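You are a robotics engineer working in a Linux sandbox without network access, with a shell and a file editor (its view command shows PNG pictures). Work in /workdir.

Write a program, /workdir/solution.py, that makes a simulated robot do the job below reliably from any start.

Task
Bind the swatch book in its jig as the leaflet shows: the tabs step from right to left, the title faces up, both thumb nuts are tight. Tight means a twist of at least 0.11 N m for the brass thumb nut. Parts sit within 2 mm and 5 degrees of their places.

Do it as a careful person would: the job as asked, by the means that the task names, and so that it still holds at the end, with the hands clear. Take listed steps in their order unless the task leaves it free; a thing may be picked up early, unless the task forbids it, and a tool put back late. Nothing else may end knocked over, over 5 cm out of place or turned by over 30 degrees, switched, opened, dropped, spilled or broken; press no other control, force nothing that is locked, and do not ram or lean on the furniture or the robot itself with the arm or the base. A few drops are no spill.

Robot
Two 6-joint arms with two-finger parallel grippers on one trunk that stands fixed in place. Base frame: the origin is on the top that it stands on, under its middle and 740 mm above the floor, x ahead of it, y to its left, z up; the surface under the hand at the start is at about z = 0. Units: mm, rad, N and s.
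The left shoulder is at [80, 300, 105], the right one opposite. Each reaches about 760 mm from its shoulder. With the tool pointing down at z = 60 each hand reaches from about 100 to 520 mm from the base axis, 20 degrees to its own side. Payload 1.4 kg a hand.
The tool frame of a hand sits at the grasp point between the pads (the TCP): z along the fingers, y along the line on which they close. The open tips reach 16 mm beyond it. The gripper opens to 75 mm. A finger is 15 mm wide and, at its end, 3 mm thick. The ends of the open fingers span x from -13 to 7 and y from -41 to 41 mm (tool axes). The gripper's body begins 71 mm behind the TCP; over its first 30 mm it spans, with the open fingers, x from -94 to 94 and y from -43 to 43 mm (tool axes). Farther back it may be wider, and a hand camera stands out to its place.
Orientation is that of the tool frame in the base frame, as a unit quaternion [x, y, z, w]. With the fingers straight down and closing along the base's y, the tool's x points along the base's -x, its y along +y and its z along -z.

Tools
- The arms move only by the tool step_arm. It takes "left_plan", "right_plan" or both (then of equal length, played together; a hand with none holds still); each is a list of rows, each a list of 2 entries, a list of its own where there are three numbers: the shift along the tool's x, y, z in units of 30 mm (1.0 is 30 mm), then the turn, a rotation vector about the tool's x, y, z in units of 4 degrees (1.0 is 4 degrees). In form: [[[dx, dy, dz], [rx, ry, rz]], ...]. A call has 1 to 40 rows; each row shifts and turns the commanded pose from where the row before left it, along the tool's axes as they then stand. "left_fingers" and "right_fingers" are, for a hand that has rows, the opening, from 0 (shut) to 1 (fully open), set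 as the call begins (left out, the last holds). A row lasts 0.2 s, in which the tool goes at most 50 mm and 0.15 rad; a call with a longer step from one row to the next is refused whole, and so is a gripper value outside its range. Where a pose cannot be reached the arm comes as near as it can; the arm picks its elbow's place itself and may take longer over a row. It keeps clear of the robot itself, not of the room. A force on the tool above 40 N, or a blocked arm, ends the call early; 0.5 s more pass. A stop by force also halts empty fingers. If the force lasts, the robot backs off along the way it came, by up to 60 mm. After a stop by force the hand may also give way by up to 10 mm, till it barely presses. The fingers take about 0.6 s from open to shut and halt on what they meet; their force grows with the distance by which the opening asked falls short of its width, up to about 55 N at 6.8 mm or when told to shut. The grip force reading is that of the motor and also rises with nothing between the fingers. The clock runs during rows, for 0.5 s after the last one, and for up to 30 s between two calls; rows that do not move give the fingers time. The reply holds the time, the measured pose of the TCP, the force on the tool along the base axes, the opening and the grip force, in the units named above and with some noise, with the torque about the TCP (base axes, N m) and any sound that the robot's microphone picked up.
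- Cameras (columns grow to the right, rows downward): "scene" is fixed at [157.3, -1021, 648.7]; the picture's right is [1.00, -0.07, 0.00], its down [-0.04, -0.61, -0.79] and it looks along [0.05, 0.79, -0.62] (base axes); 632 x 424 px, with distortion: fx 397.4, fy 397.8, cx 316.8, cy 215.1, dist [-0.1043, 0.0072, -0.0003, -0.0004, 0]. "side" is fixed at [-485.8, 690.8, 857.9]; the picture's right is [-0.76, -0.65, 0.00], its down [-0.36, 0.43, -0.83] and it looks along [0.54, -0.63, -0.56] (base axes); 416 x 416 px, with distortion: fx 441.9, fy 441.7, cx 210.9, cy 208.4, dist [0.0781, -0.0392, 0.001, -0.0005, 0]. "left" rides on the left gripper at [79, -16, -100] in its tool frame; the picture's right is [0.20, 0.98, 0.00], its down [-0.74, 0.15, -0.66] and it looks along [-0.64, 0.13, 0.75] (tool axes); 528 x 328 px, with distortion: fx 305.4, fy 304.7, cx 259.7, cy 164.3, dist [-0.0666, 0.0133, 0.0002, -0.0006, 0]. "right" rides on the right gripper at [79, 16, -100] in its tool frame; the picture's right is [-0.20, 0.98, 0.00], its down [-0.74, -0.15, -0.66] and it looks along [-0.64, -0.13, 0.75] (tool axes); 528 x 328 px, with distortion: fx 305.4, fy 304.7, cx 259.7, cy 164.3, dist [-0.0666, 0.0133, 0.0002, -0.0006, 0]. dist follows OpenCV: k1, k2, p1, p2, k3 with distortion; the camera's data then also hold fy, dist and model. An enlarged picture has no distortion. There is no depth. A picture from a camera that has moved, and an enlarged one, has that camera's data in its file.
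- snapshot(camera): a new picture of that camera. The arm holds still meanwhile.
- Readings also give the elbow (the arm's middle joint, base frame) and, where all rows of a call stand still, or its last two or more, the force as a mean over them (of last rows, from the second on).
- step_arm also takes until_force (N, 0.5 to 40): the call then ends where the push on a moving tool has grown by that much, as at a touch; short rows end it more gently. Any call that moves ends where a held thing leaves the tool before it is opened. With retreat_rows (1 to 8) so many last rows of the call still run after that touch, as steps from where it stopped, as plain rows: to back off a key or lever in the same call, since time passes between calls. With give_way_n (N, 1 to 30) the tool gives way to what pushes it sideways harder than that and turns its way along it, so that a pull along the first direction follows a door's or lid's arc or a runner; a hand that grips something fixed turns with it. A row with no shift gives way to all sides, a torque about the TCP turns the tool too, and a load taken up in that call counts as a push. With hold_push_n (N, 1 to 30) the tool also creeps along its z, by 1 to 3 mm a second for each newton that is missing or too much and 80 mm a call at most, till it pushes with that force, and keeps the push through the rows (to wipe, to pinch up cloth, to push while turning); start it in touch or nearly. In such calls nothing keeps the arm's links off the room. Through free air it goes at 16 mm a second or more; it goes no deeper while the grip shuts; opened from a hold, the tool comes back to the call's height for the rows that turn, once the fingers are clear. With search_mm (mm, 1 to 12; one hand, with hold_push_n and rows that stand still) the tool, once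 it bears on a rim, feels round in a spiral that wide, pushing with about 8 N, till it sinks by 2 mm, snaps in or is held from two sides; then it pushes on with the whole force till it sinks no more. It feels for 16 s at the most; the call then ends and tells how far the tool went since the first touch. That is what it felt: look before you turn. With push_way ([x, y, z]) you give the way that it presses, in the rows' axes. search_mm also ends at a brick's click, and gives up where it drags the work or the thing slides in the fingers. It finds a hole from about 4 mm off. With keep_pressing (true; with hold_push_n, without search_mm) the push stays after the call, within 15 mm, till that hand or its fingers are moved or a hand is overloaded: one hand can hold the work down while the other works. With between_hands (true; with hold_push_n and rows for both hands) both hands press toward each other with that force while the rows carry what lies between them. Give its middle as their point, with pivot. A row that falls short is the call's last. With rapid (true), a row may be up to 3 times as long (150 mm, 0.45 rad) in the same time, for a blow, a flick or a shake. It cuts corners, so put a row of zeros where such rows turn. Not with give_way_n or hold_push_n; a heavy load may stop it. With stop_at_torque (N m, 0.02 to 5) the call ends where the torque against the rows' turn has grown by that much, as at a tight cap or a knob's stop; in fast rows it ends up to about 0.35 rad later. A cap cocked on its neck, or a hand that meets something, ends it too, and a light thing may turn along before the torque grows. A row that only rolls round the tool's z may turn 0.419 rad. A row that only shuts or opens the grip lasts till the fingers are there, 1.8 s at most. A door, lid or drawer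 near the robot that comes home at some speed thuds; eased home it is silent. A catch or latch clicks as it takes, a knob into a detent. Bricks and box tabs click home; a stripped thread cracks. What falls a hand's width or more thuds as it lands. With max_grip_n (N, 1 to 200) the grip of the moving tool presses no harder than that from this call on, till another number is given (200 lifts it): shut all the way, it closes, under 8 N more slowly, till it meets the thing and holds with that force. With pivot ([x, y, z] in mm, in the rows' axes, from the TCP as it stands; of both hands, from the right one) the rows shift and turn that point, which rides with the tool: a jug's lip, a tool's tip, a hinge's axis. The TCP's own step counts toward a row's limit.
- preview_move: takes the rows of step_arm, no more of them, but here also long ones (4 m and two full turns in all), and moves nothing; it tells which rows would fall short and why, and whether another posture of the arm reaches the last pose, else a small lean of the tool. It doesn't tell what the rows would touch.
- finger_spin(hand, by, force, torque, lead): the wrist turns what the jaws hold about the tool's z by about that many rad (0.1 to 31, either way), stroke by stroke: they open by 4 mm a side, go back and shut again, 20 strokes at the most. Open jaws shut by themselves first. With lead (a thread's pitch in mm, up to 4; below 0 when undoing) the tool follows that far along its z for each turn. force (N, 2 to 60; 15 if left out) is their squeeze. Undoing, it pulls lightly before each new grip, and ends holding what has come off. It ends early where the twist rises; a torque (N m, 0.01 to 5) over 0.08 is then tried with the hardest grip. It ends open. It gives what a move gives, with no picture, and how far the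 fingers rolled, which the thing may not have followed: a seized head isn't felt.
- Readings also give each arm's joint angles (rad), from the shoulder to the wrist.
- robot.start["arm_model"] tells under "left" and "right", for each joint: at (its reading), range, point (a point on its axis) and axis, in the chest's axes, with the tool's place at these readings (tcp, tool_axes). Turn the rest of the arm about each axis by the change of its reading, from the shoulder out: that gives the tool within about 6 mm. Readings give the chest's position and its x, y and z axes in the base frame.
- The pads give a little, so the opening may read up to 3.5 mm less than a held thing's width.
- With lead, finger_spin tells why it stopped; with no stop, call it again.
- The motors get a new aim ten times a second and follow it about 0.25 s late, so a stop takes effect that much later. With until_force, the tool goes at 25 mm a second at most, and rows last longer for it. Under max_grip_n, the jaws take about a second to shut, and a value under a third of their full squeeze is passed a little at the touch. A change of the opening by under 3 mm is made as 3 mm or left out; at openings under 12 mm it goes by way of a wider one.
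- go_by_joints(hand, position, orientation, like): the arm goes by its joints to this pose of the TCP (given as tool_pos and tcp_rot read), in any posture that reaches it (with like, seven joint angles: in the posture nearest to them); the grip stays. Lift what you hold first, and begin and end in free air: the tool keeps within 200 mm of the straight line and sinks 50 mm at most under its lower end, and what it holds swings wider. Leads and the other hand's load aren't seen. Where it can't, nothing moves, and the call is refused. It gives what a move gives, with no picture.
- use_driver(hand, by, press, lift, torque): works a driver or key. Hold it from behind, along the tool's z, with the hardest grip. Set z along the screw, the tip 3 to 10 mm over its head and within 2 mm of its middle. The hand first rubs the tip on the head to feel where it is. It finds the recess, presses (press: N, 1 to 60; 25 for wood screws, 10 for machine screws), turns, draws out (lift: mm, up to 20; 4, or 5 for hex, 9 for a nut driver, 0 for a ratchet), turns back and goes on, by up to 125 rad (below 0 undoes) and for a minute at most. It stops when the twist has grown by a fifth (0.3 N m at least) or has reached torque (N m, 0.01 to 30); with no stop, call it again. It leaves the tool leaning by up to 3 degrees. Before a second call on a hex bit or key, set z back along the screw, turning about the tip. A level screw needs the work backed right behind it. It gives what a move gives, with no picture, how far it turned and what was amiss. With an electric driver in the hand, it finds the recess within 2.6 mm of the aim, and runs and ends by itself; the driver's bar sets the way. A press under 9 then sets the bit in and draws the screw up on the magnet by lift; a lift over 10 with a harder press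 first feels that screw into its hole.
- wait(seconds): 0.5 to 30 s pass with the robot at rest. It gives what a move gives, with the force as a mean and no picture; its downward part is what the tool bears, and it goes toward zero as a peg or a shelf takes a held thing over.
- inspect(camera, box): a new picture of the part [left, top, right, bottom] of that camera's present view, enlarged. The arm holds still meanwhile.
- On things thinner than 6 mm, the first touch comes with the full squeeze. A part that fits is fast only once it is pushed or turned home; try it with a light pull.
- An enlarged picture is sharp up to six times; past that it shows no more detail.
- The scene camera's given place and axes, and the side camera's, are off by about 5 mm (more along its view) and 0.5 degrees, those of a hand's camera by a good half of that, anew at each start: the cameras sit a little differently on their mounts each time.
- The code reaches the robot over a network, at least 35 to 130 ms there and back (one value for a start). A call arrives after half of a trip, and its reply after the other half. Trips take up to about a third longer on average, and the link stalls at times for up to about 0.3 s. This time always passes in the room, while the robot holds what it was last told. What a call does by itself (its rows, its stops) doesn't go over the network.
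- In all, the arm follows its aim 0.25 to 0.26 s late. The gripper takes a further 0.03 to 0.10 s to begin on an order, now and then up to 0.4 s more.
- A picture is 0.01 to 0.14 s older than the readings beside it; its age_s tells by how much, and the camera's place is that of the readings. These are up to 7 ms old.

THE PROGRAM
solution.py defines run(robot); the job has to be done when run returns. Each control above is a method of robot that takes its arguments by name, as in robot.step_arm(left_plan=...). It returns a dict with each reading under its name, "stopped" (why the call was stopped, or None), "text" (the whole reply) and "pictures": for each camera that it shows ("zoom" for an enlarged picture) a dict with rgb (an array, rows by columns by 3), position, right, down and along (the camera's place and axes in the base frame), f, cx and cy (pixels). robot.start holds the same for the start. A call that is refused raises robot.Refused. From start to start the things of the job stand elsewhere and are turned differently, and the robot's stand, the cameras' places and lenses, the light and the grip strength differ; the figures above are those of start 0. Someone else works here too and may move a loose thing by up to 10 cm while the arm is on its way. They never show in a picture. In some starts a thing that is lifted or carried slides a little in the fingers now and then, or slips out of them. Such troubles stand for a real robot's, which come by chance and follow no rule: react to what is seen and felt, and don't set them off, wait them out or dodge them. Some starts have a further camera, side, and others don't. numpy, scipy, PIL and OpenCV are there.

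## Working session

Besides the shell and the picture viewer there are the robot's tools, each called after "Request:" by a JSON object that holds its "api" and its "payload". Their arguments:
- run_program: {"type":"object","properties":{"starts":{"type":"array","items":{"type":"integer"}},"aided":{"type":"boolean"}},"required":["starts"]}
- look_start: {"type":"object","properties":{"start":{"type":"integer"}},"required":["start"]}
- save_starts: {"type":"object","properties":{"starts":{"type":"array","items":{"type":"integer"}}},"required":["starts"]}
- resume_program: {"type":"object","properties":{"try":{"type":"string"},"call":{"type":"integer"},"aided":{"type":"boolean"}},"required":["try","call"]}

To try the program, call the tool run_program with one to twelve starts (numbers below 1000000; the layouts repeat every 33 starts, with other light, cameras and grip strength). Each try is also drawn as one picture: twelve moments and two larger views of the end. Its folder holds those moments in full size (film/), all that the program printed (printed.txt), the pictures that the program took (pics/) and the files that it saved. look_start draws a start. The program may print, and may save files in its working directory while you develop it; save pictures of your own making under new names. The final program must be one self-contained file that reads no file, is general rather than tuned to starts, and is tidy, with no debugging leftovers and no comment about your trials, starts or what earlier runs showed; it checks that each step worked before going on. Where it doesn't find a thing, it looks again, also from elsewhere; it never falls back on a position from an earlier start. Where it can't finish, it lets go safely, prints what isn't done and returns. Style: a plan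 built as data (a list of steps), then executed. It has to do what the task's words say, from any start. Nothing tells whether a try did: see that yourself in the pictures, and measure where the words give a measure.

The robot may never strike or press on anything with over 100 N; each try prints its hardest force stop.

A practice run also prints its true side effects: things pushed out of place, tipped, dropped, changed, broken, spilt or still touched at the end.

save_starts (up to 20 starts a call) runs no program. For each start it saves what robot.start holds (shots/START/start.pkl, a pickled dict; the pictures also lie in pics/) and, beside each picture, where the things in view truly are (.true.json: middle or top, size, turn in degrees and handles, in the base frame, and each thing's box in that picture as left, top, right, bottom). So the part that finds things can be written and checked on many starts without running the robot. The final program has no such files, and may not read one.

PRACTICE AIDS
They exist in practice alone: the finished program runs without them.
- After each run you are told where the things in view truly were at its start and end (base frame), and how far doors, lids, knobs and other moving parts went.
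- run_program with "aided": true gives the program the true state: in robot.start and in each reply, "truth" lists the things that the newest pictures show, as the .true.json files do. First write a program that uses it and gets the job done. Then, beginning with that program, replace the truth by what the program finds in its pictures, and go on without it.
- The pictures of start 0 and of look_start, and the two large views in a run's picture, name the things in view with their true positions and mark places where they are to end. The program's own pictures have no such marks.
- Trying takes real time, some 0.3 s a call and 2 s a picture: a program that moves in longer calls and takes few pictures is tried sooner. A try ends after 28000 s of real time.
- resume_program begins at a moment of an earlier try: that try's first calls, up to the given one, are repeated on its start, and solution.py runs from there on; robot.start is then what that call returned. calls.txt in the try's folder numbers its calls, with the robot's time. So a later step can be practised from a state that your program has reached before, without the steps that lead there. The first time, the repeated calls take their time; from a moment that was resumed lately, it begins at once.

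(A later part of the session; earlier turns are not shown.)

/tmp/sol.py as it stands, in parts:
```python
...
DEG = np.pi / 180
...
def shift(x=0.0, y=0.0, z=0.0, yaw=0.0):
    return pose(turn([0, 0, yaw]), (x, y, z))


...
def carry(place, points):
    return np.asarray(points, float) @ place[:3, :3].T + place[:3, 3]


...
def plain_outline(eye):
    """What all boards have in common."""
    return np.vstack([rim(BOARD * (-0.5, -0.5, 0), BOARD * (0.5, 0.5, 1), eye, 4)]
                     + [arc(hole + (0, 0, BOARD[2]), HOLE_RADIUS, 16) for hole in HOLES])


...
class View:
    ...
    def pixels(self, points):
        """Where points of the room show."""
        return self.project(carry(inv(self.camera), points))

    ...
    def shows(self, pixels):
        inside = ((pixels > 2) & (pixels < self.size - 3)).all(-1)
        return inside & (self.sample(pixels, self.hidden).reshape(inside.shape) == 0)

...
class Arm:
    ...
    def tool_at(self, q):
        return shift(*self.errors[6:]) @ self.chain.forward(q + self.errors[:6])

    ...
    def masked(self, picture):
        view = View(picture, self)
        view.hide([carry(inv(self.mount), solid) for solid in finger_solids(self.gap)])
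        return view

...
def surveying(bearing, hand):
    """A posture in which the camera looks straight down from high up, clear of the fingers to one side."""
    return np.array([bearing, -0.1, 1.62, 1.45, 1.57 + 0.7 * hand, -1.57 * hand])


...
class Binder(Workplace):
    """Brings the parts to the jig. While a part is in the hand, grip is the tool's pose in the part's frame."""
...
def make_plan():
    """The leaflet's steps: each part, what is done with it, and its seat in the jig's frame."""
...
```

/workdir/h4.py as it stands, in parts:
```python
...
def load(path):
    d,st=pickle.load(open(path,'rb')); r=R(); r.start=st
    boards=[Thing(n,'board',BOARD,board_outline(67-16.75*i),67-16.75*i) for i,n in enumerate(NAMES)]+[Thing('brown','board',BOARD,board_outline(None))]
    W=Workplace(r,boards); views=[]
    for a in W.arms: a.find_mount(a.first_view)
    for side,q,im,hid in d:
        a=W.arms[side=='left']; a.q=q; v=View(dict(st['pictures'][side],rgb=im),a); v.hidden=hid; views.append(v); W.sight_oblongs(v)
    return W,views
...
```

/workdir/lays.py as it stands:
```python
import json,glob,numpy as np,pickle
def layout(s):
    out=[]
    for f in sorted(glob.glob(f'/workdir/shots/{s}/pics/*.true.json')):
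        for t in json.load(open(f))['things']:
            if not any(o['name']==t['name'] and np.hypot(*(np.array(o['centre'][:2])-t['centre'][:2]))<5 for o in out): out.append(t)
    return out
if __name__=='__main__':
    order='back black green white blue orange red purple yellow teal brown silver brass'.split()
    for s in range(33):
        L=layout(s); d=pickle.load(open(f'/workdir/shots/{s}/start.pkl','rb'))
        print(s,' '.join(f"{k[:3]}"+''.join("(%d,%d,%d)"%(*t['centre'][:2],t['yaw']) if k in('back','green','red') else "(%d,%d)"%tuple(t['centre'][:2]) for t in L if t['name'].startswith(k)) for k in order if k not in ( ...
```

View /workdir/v/m.png

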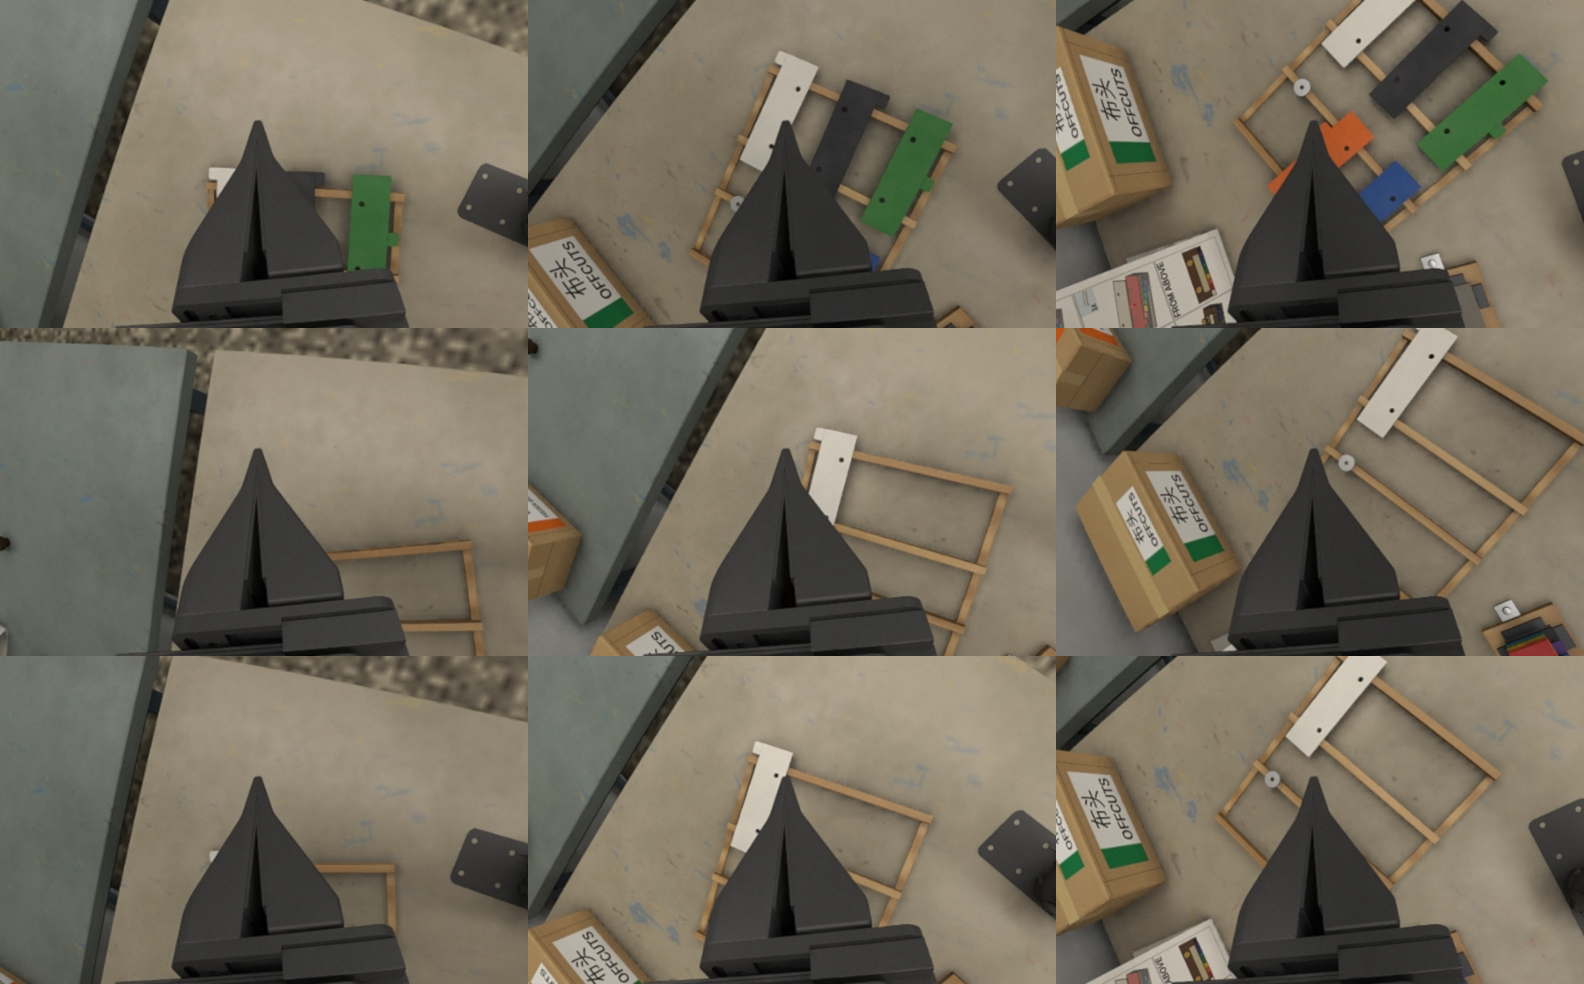

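```bash
cd /workdir; cat > cov.py <<'E'
import pickle,numpy as np,sys,os,shutil
shutil.copy('/workdir/solution.py','/tmp/sol.py')
sys.path[:0]=['/tmp','/workdir']; os.chdir('/tmp')
from sol import *
from lays import layout
class R: pass
r=R(); r.start=pickle.load(open('/workdir/shots/0/start.pkl','rb')); plan=make_plan(); W=Binder(r,[p.part for p in plan])
rng=np.random.default_rng(0); B=[]
for s in range(33):
    L=layout(s)
    for p in W.parts[:10]:
        c=[t for t in L if t['name'].startswith('brown' if p.tab is None else p.name.split()[0])]
        for _ in range(4 if c else 0):
            P=shift(*(c[0]['centre'][:2]+rng.normal(0,22,2)),12,c[0]['yaw']*DEG)
            B.append(carry(P,np.vstack([[(p.tab or 0,-30,3)],plain_outline(np.array([0,0,400.]))[:,:3]])))
B=np.array(B); views={}
for a in W.arms: a.gap=0; views[a.side]=a.masked(a.first_picture)
def cover(look,change):
    ok=np.zeros(len(B),int)
    for side,ps in look.items():
        for p in ps:
            v=views[side]; v.q=p+np.r_[change,0,0,0]; sh=v.shows(v.pixels(B)); ok+=sh[:,0]&(sh.mean(1)>.85)
    return ok
def mk(step,n,m):
    return {'right':[surveying(b,1) for b in np.linspace(-1,1.4,n)]+[surveying(b,-1) for b in (.5,.15)],'left':[surveying(b,1) for b in np.linspace(-.2,1.4,m)]+[surveying(b,-1) for b in (.5,.15)]}
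for name,look,chs in (('old',mk(.4,7,5),[(0,0,0),(-.2,.15,-.25),(-.1,-.15,.1)]),
    ('old+',mk(.4,7,5),[(0,0,0),(-.25,.15,-.25),(-.1,-.15,.1),(-.3,0,0),(-.05,.15,-.25),(-.2,-.15,.1)]),
    ('.27',mk(.27,10,7),[(0,0,0),(-.09,.15,-.25),(-.18,-.15,.1),(-.13,0,0),(-.22,.15,-.25),(-.04,-.15,.1)]),
    ('.2',mk(.2,13,9),[(0,0,0),(-.07,.15,-.25),(-.13,-.15,.1)]),
    ('.2b',mk(.2,13,9),[(0,0,0),(-.07,.25,-.42),(-.13,-.25,.2)]),
    ('.27b',mk(.27,10,7),[(0,0,0),(-.09,.25,-.42),(-.18,-.25,.2)])):
    c=np.cumsum([cover(look,ch) for ch in chs],0); print(name,len(B),(c==0).sum(1), B[c[-1]==0].mean(1)[:4,:2].round().tolist())
a=W.arms[0]
for ch in [(0,0,0),(0,.15,-.25),(0,-.15,.1),(0,.25,-.42),(0,-.25,.2)]:
    T=a.tool_at(surveying(0,1)+np.r_[ch,0,0,0]); print(ch,T[:3,3],(T@a.mount)[:3,3],(T@a.mount)[:3,2])
E
python3 cov.py; grep -E "washer" runs/048_start152/log.txt | grep -E "round|route" | cut -c1-150 | head -8; grep SURVEY runs/048_start152/log.txt | head -1 | cut -c330-
```

```text
old 1320 [54 13 12] [[254.0, -660.0], [213.0, -670.0], [224.0, -675.0], [198.0, -671.0]]
old+ 1320 [54  7  6  2  1  1] [[132.0, -369.0]]
.27 1320 [32  5  2  1  1  0] []
.2 1320 [13  2  0] []
.2b 1320 [13  2  0] []
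.27b 1320 [32  2  0] []
(0, 0, 0) [ 324.74 -440.71  269.62] [ 286.89 -436.46  392.59] [ 0.3   0.01 -0.95]
(0, 0.15, -0.25) [ 372.73 -440.71  298.16] [ 322.8  -436.45  416.74] [ 0.39  0.01 -0.92]
(0, -0.15, 0.1) [ 290.33 -440.71  276.41] [ 246.39 -436.46  397.32] [ 0.35  0.01 -0.94]
(0, 0.25, -0.42) [ 403.24 -440.71  315.25] [ 345.15 -436.45  430.04] [ 0.46  0.01 -0.89]
(0, -0.25, 0.2) [ 265.12 -440.71  268.61] [ 221.18 -436.46  389.52] [ 0.35  0.01 -0.94]
0 round first washer [344.11  42.06  14.2 ] 1.0 60 [343.38  40.54  16.99] False
0 round second washer [ 699.2  -428.96    1.16] 1.0 60 [ 699.33 -430.85   -0.17] False
146 route first washer [338.74  46.66  11.98   0.01   0.01   0.03] right x0 yaw0 tilt-0 roll0 None t 1038.0
155 round second washer [ 719.36 -425.07    9.48] 1.0 60 [ 713.74 -423.31   14.47] False
155 round second washer [ 715.1  -419.74    9.52] 1.0 60 [ 712.63 -418.81   11.28] False
155 round second washer [ 711.83 -419.31   10.72] 1.0 60 [ 710.57 -418.69   10.93] False
155 round second washer [ 713.64 -419.89    9.67] 1.0 60 [ 711.47 -419.07   10.83] False
155 round second washer [ 714.94 -420.07    9.44] 1.0 60 [ 712.12 -419.15   11.51] False
12, 48]), ('front ', [264, 202, 12, 39]), ('first ', [340, 41, 12, 0]), ('second', [698, -430, 12, -8]), ('first ', [517, -197, 0, 24]), ('second', [464, -98, 0, 11])]
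```

```bash
cd /workdir && cat mk.sh && wc -l src/* && cat src/p1*.py src/p2*.py
```

```text
cd /workdir/src; cat p1.py p2.py p3.py p4.py p5.py p6.py p7.py p8.py dbg.py $1 > ../solution.py; python3 -m py_compile ../solution.py
    43 src/dbg.py
     1 src/e0.py
    29 src/e10.py
    30 src/e11.py
    29 src/e12.py
    27 src/e13.py
    15 src/e14.py
    19 src/e15.py
    14 src/e16.py
    30 src/e17.py
    26 src/e18.py
    20 src/e19.py
     4 src/e20.py
    25 src/e21.py
     6 src/e22.py
     7 src/e23.py
    12 src/e24.py
    24 src/e25.py
    18 src/e26.py
    13 src/e27.py
     5 src/e28.py
    13 src/e29.py
    52 src/e6.py
    68 src/e7.py
     9 src/e8.py
    14 src/e9.py
   137 src/p1.py
   266 src/p2.py
   227 src/p3.py
   195 src/p4.py
   217 src/p5.py
   146 src/p6.py
   466 src/p7.py
    63 src/p8.py
  2270 total
"""Bind the swatch book: nine boards, the front cover, two washers and two thumb nuts go on the jig's posts.

Lengths are in mm and angles in rad. A pose is a 4 x 4 matrix. The frame of a part lies in the middle of its
underside; a board's x runs along it and its y points to the edge with the holes, as do the jig's.
"""
from collections import namedtuple

import cv2
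import numpy as np
from scipy.optimize import nnls
from scipy.spatial.transform import Rotation

# ---------------------------------------------------------------- geometry

DEG = np.pi / 180


def turn(vector):
    return cv2.Rodrigues(np.array(vector, float))[0]


def turn_vector(matrix):
    return Rotation.from_matrix(matrix).as_rotvec()


def pose(axes, position):
    result = np.eye(4)
    result[:3, :3], result[:3, 3] = axes, position
    return result


def shift(x=0.0, y=0.0, z=0.0, yaw=0.0):
    return pose(turn([0, 0, yaw]), (x, y, z))


def nudge(six):
    """The pose of a small shift and turn, given as six numbers."""
    return pose(turn(six[3:]), six[:3])


def offset(place):
    return np.r_[place[:3, 3], turn_vector(place[:3, :3])]


def inv(place):
    return pose(place[:3, :3].T, -place[:3, :3].T @ place[:3, 3])


def carry(place, points):
    return np.asarray(points, float) @ place[:3, :3].T + place[:3, 3]


def yaw_of(place):
    return np.arctan2(place[1, 0], place[0, 0])


def levelled(place, z=None):
    return shift(place[0, 3], place[1, 3], place[2, 3] if z is None else z, yaw_of(place))


def lean_of(place):
    return np.arccos(np.clip(place[2, 2], -1, 1))


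def apart(one, other):
    return np.linalg.norm(one[:2, 3] - other[:2, 3])


def unit(vectors):
    return vectors / (np.linalg.norm(vectors, axis=-1, keepdims=True) + 1e-12)


def box_corners(low, high):
    return np.array([(x, y, z) for x in (low[0], high[0]) for y in (low[1], high[1]) for z in (low[2], high[2])], float)


class Chain:
    """The kinematics of one arm, in the joint angles that it reads."""

    JOINTS = [0, 1, 3, 4, 5, 6]

    def __init__(self, start, side):
        model = start['arm_model'][side]
        chest = pose(np.array(start['chest axes']).T, start['chest position'])
        self.zero = np.array(model['at'])[self.JOINTS]
        self.limits = np.array(model['range'])[self.JOINTS].T
        self.points = carry(chest, np.array(model['point'])[self.JOINTS])
        self.axes = unit(np.array(model['axis'])[self.JOINTS] @ chest[:3, :3].T)
        self.tool = chest @ pose(Rotation.from_matrix(np.array(model['tool_axes']).T).as_matrix(), model['tcp'])
        self.foot = self.points[0, :2]
        self.wrist = carry(inv(self.tool), self.points[5] + self.axes[5] * ((self.points[4] - self.points[5]) @ self.axes[5]))

    def motion(self, q):
        """The tool's pose, and how it shifts and turns with each joint."""
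        axes, points, place = np.empty((6, 3)), np.empty((6, 3)), np.eye(4)
        for i in range(6):
            axes[i], points[i] = place[:3, :3] @ self.axes[i], carry(place, self.points[i])
            bend = turn(self.axes[i] * (q[i] - self.zero[i]))
            place = place @ pose(bend, self.points[i] - bend @ self.points[i])
        place = place @ self.tool
        return place, np.vstack([np.cross(axes, place[:3, 3] - points).T, axes.T])

    def forward(self, q):
        return self.motion(q)[0]

    def inverse(self, targets):
        """The joint angles, elbow up, for one pose of the tool or for many; NaN where the arm is too short."""
        def flat(vectors, outward):
            return (vectors[..., :2] * outward).sum(-1) + 1j * vectors[..., 2]

        def angles(tool):
            centre = (tool @ np.r_[self.wrist, 1])[..., :3] - (*self.foot, 0)
            outward = unit(centre[..., :2])
            across = np.stack([-outward[..., 1], outward[..., 0], 0 * outward[..., 0]], -1)
            x, z = tool[..., :3, 0], tool[..., :3, 2]
            swing = unit(np.cross(across, z))
            return (flat(centre, outward), np.arctan2(outward[..., 1], outward[..., 0]), np.angle(-flat(swing, outward)),
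                    np.arcsin((z * across).sum(-1)), np.arctan2((x * np.cross(z, swing)).sum(-1), (x * swing).sum(-1)))

        centre0, *home = angles(self.tool)
        centre, *wanted = angles(targets)
        bearing, pitch, sway, roll = (new - old for new, old in zip(wanted, home))
        shoulder, elbow, hand = flat(self.points[1:4] - (*self.foot, 0), np.array([np.cos(home[0]), np.sin(home[0])]))
        span = centre + (hand - centre0) * np.exp(1j * pitch) - shoulder
        upper, fore = abs(elbow - shoulder), abs(hand - elbow)
        with np.errstate(invalid='ignore'):
            arm = upper * np.exp(1j * (np.angle(span) + np.arccos((upper ** 2 + abs(span) ** 2 - fore ** 2) / (2 * upper * abs(span)))))
            first, second = np.angle(arm / (elbow - shoulder)), np.angle((span - arm) / (hand - elbow))
        signs = np.sign([self.axes[0, 2], 1, 1, 1, self.axes[4] @ np.cross(self.axes[1], self.tool[:3, 2]), self.axes[5] @ self.tool[:3, 2]])
        q = self.zero + signs * np.stack([bearing, -first, first - second, second - pitch, -sway, roll], -1)
        return (q + np.pi) % (2 * np.pi) - np.pi

    def slack(self, q):
        """How far the joints are from their nearest limit."""
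        return np.nan_to_num(np.minimum(q - self.limits[0], self.limits[1] - q).min(-1), nan=-1.0)


# ---------------------------------------------------------------- shapes

BOARD = np.array([150.0, 44.0, 3.0])
HOLES = np.array([[-40.0, 10.0, 0.0], [40.0, 10.0, 0.0]])
HOLE_RADIUS = 3.25
TAB_WIDTH, TAB_DEPTH, TAB_PITCH = 16.0, 12.0, 16.75
WASHER = np.array([22.0, 22.0, 4.0])
NUT = np.array([20.0, 20.0, 12.0])
KNURL = (2.4, 10.8)
POSTS = np.array([[-40.0, 16.0, 51.5], [40.0, 16.0, 51.5]])
POST_TOP = POSTS[0, 2]
BACK_COVER_TOP = 10.5
SLAT_TOP = 12.0
FINGER_END = 16.0


def layer(count):
    """The seat, in the jig's frame, of a board that has so many others between it and the back cover."""
    return shift(0, POSTS[0, 1] - HOLES[0, 1], BACK_COVER_TOP + count * BOARD[2])


def line(start, end, count, trim=0.06):
    """Points on an edge, each with the edge's direction there."""
    start, end = np.array(start, float), np.array(end, float)
    along = np.linspace(trim, 1 - trim, count)[:, None]
    return np.c_[start + along * (end - start), np.tile(unit(end - start), (count, 1))]


def arc(centre, radius, count, middle=0.0, span=2 * np.pi):
    angle = middle + span * ((np.arange(count) + 0.5) / count - 0.5)
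    cos, sin, zero = np.cos(angle), np.sin(angle), np.zeros(count)
    return np.c_[np.array(centre, float) + radius * np.c_[cos, sin, zero], -sin, cos, zero]


def rim(low, high, eye, step):
    """The outline of a flat box: the top edge of each side, or its bottom edge where the eye sees that side."""
    corners = np.array([(low[0], low[1]), (high[0], low[1]), (high[0], high[1]), (low[0], high[1])], float)
    edges = []
    for start, end in zip(corners, np.roll(corners, -1, 0)):
        way = end - start
        z = low[2] if (eye[:2] - start) @ (way[1], -way[0]) > 0 else high[2]
        length = np.linalg.norm(way)
        edges.append(line((*start, z), (*end, z), max(2, int(length / step)), 2.5 / length))
    return np.vstack(edges)


def tab_box(tab):
    return (tab - TAB_WIDTH / 2, -BOARD[1] / 2 - TAB_DEPTH, 0), (tab + TAB_WIDTH / 2, -BOARD[1] / 2, BOARD[2])


def plain_outline(eye):
    """What all boards have in common."""
    return np.vstack([rim(BOARD * (-0.5, -0.5, 0), BOARD * (0.5, 0.5, 1), eye, 4)]
                     + [arc(hole + (0, 0, BOARD[2]), HOLE_RADIUS, 16) for hole in HOLES])


def board_outline(tab):
    """A board with its tab at that x, or with None the front cover and its title."""
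    def outline(eye):
        if tab is None:
            body = rim(BOARD * (-0.5, -0.5, 0), BOARD * (0.5, 0.5, 1), eye, 4)
            body = body[(body[:, 1] > -21.9) | (np.abs(body[:, 0]) > 58)]
            mark = rim((-55.4, -20.85, BOARD[2]), (55.4, -2.6, BOARD[2]), eye, 3)
        else:
            body = plain_outline(eye)
            body = body[(body[:, 1] > -21.9) | (np.abs(body[:, 0] - tab) > TAB_WIDTH / 2 + 1.5)]
            mark = rim(*tab_box(tab), eye, 3)
            mark = mark[mark[:, 1] < -22.1]
        return np.vstack([body, mark])
    return outline


def washer_outline(eye):
    return np.vstack([arc((0, 0, WASHER[2]), 11.13, 40), arc((0, 0, WASHER[2]), 2.9, 20)])


def nut_outline(eye):
    """The nut's silhouette, anticlockwise through the middle of its knurl."""
    facing = np.arctan2(eye[1], eye[0])
    flank = 10.05 * unit(np.cross((0, 0, 1), eye))
    low, high = np.outer(KNURL, (0, 0, 1))
    return np.vstack([arc(low, 9.72, 36, facing, 2.8), line(low + flank, high + flank, 6, 0.15),
                      arc(high, 9.72, 36, facing + np.pi, 2.8), line(high - flank, low - flank, 6, 0.15)])


def posts_outline(eye, low=45.0):
    """The silhouettes of the posts from that height up."""
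    edges = []
    for foot in POSTS * (1, 1, 0):
        away = foot - eye
        flank = 2.5 * unit(np.cross((0, 0, 1), away))
        edges += [arc(foot + (0, 0, 49.6), 2.5, 16, np.arctan2(away[1], away[0]), 3)]
        edges += [line(foot + side + (0, 0, low), foot + side + (0, 0, 49.4), int(19.5 - low / 4)) for side in (flank, -flank)]
    return np.vstack(edges)


def back_cover_outline(eye):
    return np.vstack([rim((-75, -28, 8), (75, 28, BACK_COVER_TOP), eye, 4), posts_outline(eye, 12)])


def jig_outline(eye):
    """The jig's base and corner blocks, and the posts."""
    edges = [rim((-95, -45, 8), (95, 45, 8), eye, 5), posts_outline(eye, 12)]
    for end in (-1, 1):
        block = rim((75.5, -24, 10.6), (87.6, 24, 10.6), eye, 3)
        edges.append(block[block[:, 0] > 75.6] * (end, 1, 1, end, 1, 1))
        block = rim((40, 28.5, 10.6), (70, 40.5, 10.6), eye, 3)
        edges += [block[block[:, 1] > 28.6] * (end, side, 1, end, side, 1) for side in (-1, 1)]
    edges = np.vstack(edges)
    return edges[edges[:, 2] < 49]


def stacked(outline, seat):
    """What shows of a board on the stack, in the jig's frame: its top edges, but for those behind the posts."""
    def top_edges(eye):
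        eye = eye - seat[:3, 3]
        edges = outline(eye)
        edges[:, 2] = BOARD[2]
        for hole in HOLES[:, :2]:
            spokes = edges[:, :2] - hole
            edges = edges[(np.linalg.norm(spokes, axis=1) > 4) | (spokes @ unit(eye[:2] - hole) > -1)]
        return edges + np.r_[seat[:3, 3], 0, 0, 0]
    return top_edges


def finger_outline(gap):
    """The ends of both fingers in the tool's frame."""
    one = np.vstack([line((5.83, 2.97, 14), (5.97, 5.69, -2), 12, 0), line((2, 0, 16.26), (-5, 0, 16.26), 6, 0),
                     line((-8.02, 0, 14), (-26.69, 0, -10), 12, 0), line((5.78, 1.4, 16), (5.78, 2.2, 16), 4, 0)])
    one[:, 1] += gap / 2
    return lambda eye: np.vstack([one, one * (1, -1, 1, 1, -1, 1)])


def finger_solids(gap):
    """Convex pieces, in the tool's frame, that cover the fingers and the gripper's body."""
    end = np.array([(6, 0, 16.3), (6, 3, 16), (-7, 0, 16.3), (-7, 3, 16), (6, 0, -3), (6, 6, -3), (-21, 0, -3)], float)
    root = np.array([(6, 0, -3), (6, 6, -3), (-21, 0, -3), (-62, 0, -55), (6, 0, -62), (6, 24, -60), (6, 21, -49),
                     (-62, 14, -62)], float)
    pieces = [(piece + (0, gap / 2, 0)) * (1, side, 1) for piece in (end, root) for side in (-1, 1)]
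    return pieces + [box_corners((-90, -45, -75), (8, 45, -68))]


# ---------------------------------------------------------------- pictures and edge fitting

Fit = namedtuple('Fit', 'place change prior spread share count')


def variances(*sigmas):
    return np.diag(np.square(sigmas))


def camera_of(picture):
    return pose(Rotation.from_matrix(np.c_[picture['right'], picture['down'], picture['along']]).as_matrix(), picture['position'])


class View:
    """One picture with its lens, and a mask of what the hand hides in it."""

    def __init__(self, picture, arm):
        self.arm, self.q = arm, arm.q
        self.image = np.asarray(picture['rgb'], np.float32)
        self.size = np.array(self.image.shape[1::-1])
        self.focal = np.array([picture['f'], picture.get('fy', picture['f'])], float)
        self.centre = np.array([picture['cx'], picture['cy']], float)
        self.lens = np.array(picture.get('dist', np.zeros(5)), float)
        self.hidden = np.zeros(self.image.shape[:2], np.uint8)
        self.hues = 40 * np.log((self.image + 25) / (np.roll(self.image, 1, 2) + 25))
        self.yellowness = 0.7 * (self.hues[..., 0] - self.hues[..., 2])

    @property
    def camera(self):
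        return self.arm.tool_at(self.q) @ self.arm.mount

    def project(self, points):
        depth = np.maximum(points[..., 2], 1.0)
        x, y = points[..., 0] / depth, points[..., 1] / depth
        square = x * x + y * y
        k1, k2, p1, p2, k3 = self.lens
        bounded = np.minimum(square, 1.5)
        gain = 1 + bounded * (k1 + bounded * (k2 + bounded * k3))
        return self.centre + self.focal * np.stack([x * gain + 2 * p1 * x * y + p2 * (bounded + 2 * np.minimum(x * x, 1.5)),
                                                    y * gain + 2 * p2 * x * y + p1 * (bounded + 2 * np.minimum(y * y, 1.5))], -1)

    def ground(self, pixels, z):
        """The points at that height of the room that the pixels show."""
        lens = np.array([[self.focal[0], 0, self.centre[0]], [0, self.focal[1], self.centre[1]], [0, 0, 1]])
        flat = cv2.undistortPoints(np.reshape(pixels, (-1, 1, 2)).astype(float), lens, self.lens)[:, 0]
        camera = self.camera
        rays = np.c_[flat, np.ones(len(flat))] @ camera[:3, :3].T
        return camera[:3, 3] + rays * (z - camera[2, 3]) / np.minimum(rays[:, 2:], -0.05)

    def pixels(self, points):
        """Where points of the room show."""
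        return self.project(carry(inv(self.camera), points))

    def sample(self, pixels, image=None):
        pixels = np.atleast_3d(pixels.T).T.astype(np.float32)
        return cv2.remap(self.image if image is None else image, pixels[..., 0], pixels[..., 1], cv2.INTER_LINEAR,
                         borderMode=cv2.BORDER_REPLICATE)

    def shows(self, pixels):
        inside = ((pixels > 2) & (pixels < self.size - 3)).all(-1)
        return inside & (self.sample(pixels, self.hidden).reshape(inside.shape) == 0)

    def hide(self, solids, margin=1.2):
        """Mask convex solids, given by their corners in the camera's frame, with a margin in mm."""
        for corners in solids:
            hull = cv2.convexHull(np.round(np.clip(self.project(corners), -8000, 8000)).astype(np.int32))
            width = 2 + margin * self.focal[0] / max(corners[:, 2].mean(), 100)
            cv2.fillConvexPoly(self.hidden, hull, 255)
            cv2.polylines(self.hidden, [hull], True, 255, int(2 * width))

    def edges_across(self, image, pixels, normals, reach):
        """Along each normal, where the colour steps and how strongly. In an image of one channel, only falls count."""
        steps = np.arange(-np.ceil(reach) - 3, np.ceil(reach) + 3.01, 0.5)
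        track = pixels[:, None] + steps[None, :, None] * normals[:, None]
        aside = np.c_[-normals[:, 1], normals[:, 0]][:, None]
        profile = sum(self.sample(track + k * aside, image) for k in (-1, 0, 1)) / 3
        taps = np.arange(-4, 5)
        kernel = taps * np.exp(-taps ** 2 / 4.0)
        slope = cv2.filter2D(profile, -1, (2 * kernel / (kernel @ taps)).astype(np.float32)[None])
        slope = np.linalg.norm(slope, axis=2) if slope.ndim == 3 else -slope
        before, here, after = slope[:, 5:-7], slope[:, 6:-6], slope[:, 7:-5]
        peak = (here > before) & (here >= after) & (here > 2.5)
        where = steps[6:-6] + 0.25 * (before - after) / np.minimum(before - 2 * here + after, -1e-6)
        return np.where(peak, where, 1e3), np.where(peak, here, 0)


def fit_outline(view, expected, outline, reaches, doubt, start=None):
    """Move a thing's pose in the camera's frame till its outline lies on the edges that a view shows.

    reaches: how far, in mm, the edges are sought in each round. doubt: the covariance of the expected pose, along
    and about the thing's axes. The result has the new pose, its covariance, and the share and count of the
    outline's visible points that found their edge.
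    """
    place, prior = expected if start is None else start, np.linalg.inv(doubt)
    image = {nut_outline: view.yellowness, posts_outline: view.hues}.get(outline, view.image)
    for reach in reaches:
        edges = outline(inv(place)[:3, 3])
        edges = edges[view.shows(view.project(carry(place, edges[:, :3])))]
        if len(edges) < 6:
            return Fit(expected, np.zeros(6), doubt, doubt, 0.0, 0)
        model = edges[:, :3]
        points = carry(place, model)
        pixels = view.project(points)
        way = unit(view.project(points + 0.1 * edges[:, 3:] @ place[:3, :3].T) - pixels)
        normals = np.c_[-way[:, 1], way[:, 0]]
        scale = view.focal[0] / max(np.median(points[:, 2]), 50)
        wide = max(1.5, reach * scale)
        where, strengths = view.edges_across(image, pixels, normals, wide)
        for _ in range(3):
            points = carry(place, model)
            miss = where - ((view.project(points) - pixels) * normals).sum(1)[:, None]
            best = np.arange(len(miss)), np.argmax(np.minimum(strengths, 15) * np.exp(-2 * (miss / wide) ** 2), 1)
            miss = miss[best]
            weight = np.maximum(0, 1 - (miss / wide) ** 2) ** 2 * np.minimum(strengths[best] / 8, 1)
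            weight /= 0.6 ** 2 + (0.2 * scale) ** 2 + (0.1 * wide) ** 2
            slope = normals * view.focal / points[:, 2:]
            slope = np.c_[slope, -(slope * points[:, :2]).sum(1) / points[:, 2]] @ place[:3, :3]
            jacobian = np.c_[slope, np.cross(model, slope)]
            weight_sum = prior + jacobian.T @ (jacobian * weight[:, None])
            pull = jacobian.T @ (weight * np.clip(miss, -wide, wide)) - prior @ offset(inv(expected) @ place)
            place = place @ nudge(np.linalg.solve(weight_sum, pull))
    found = int((np.abs(miss) < max(0.7, 0.3 * scale)).sum())
    return Fit(place, offset(inv(expected) @ place), doubt, np.linalg.inv(weight_sum), found / len(miss), found)
```

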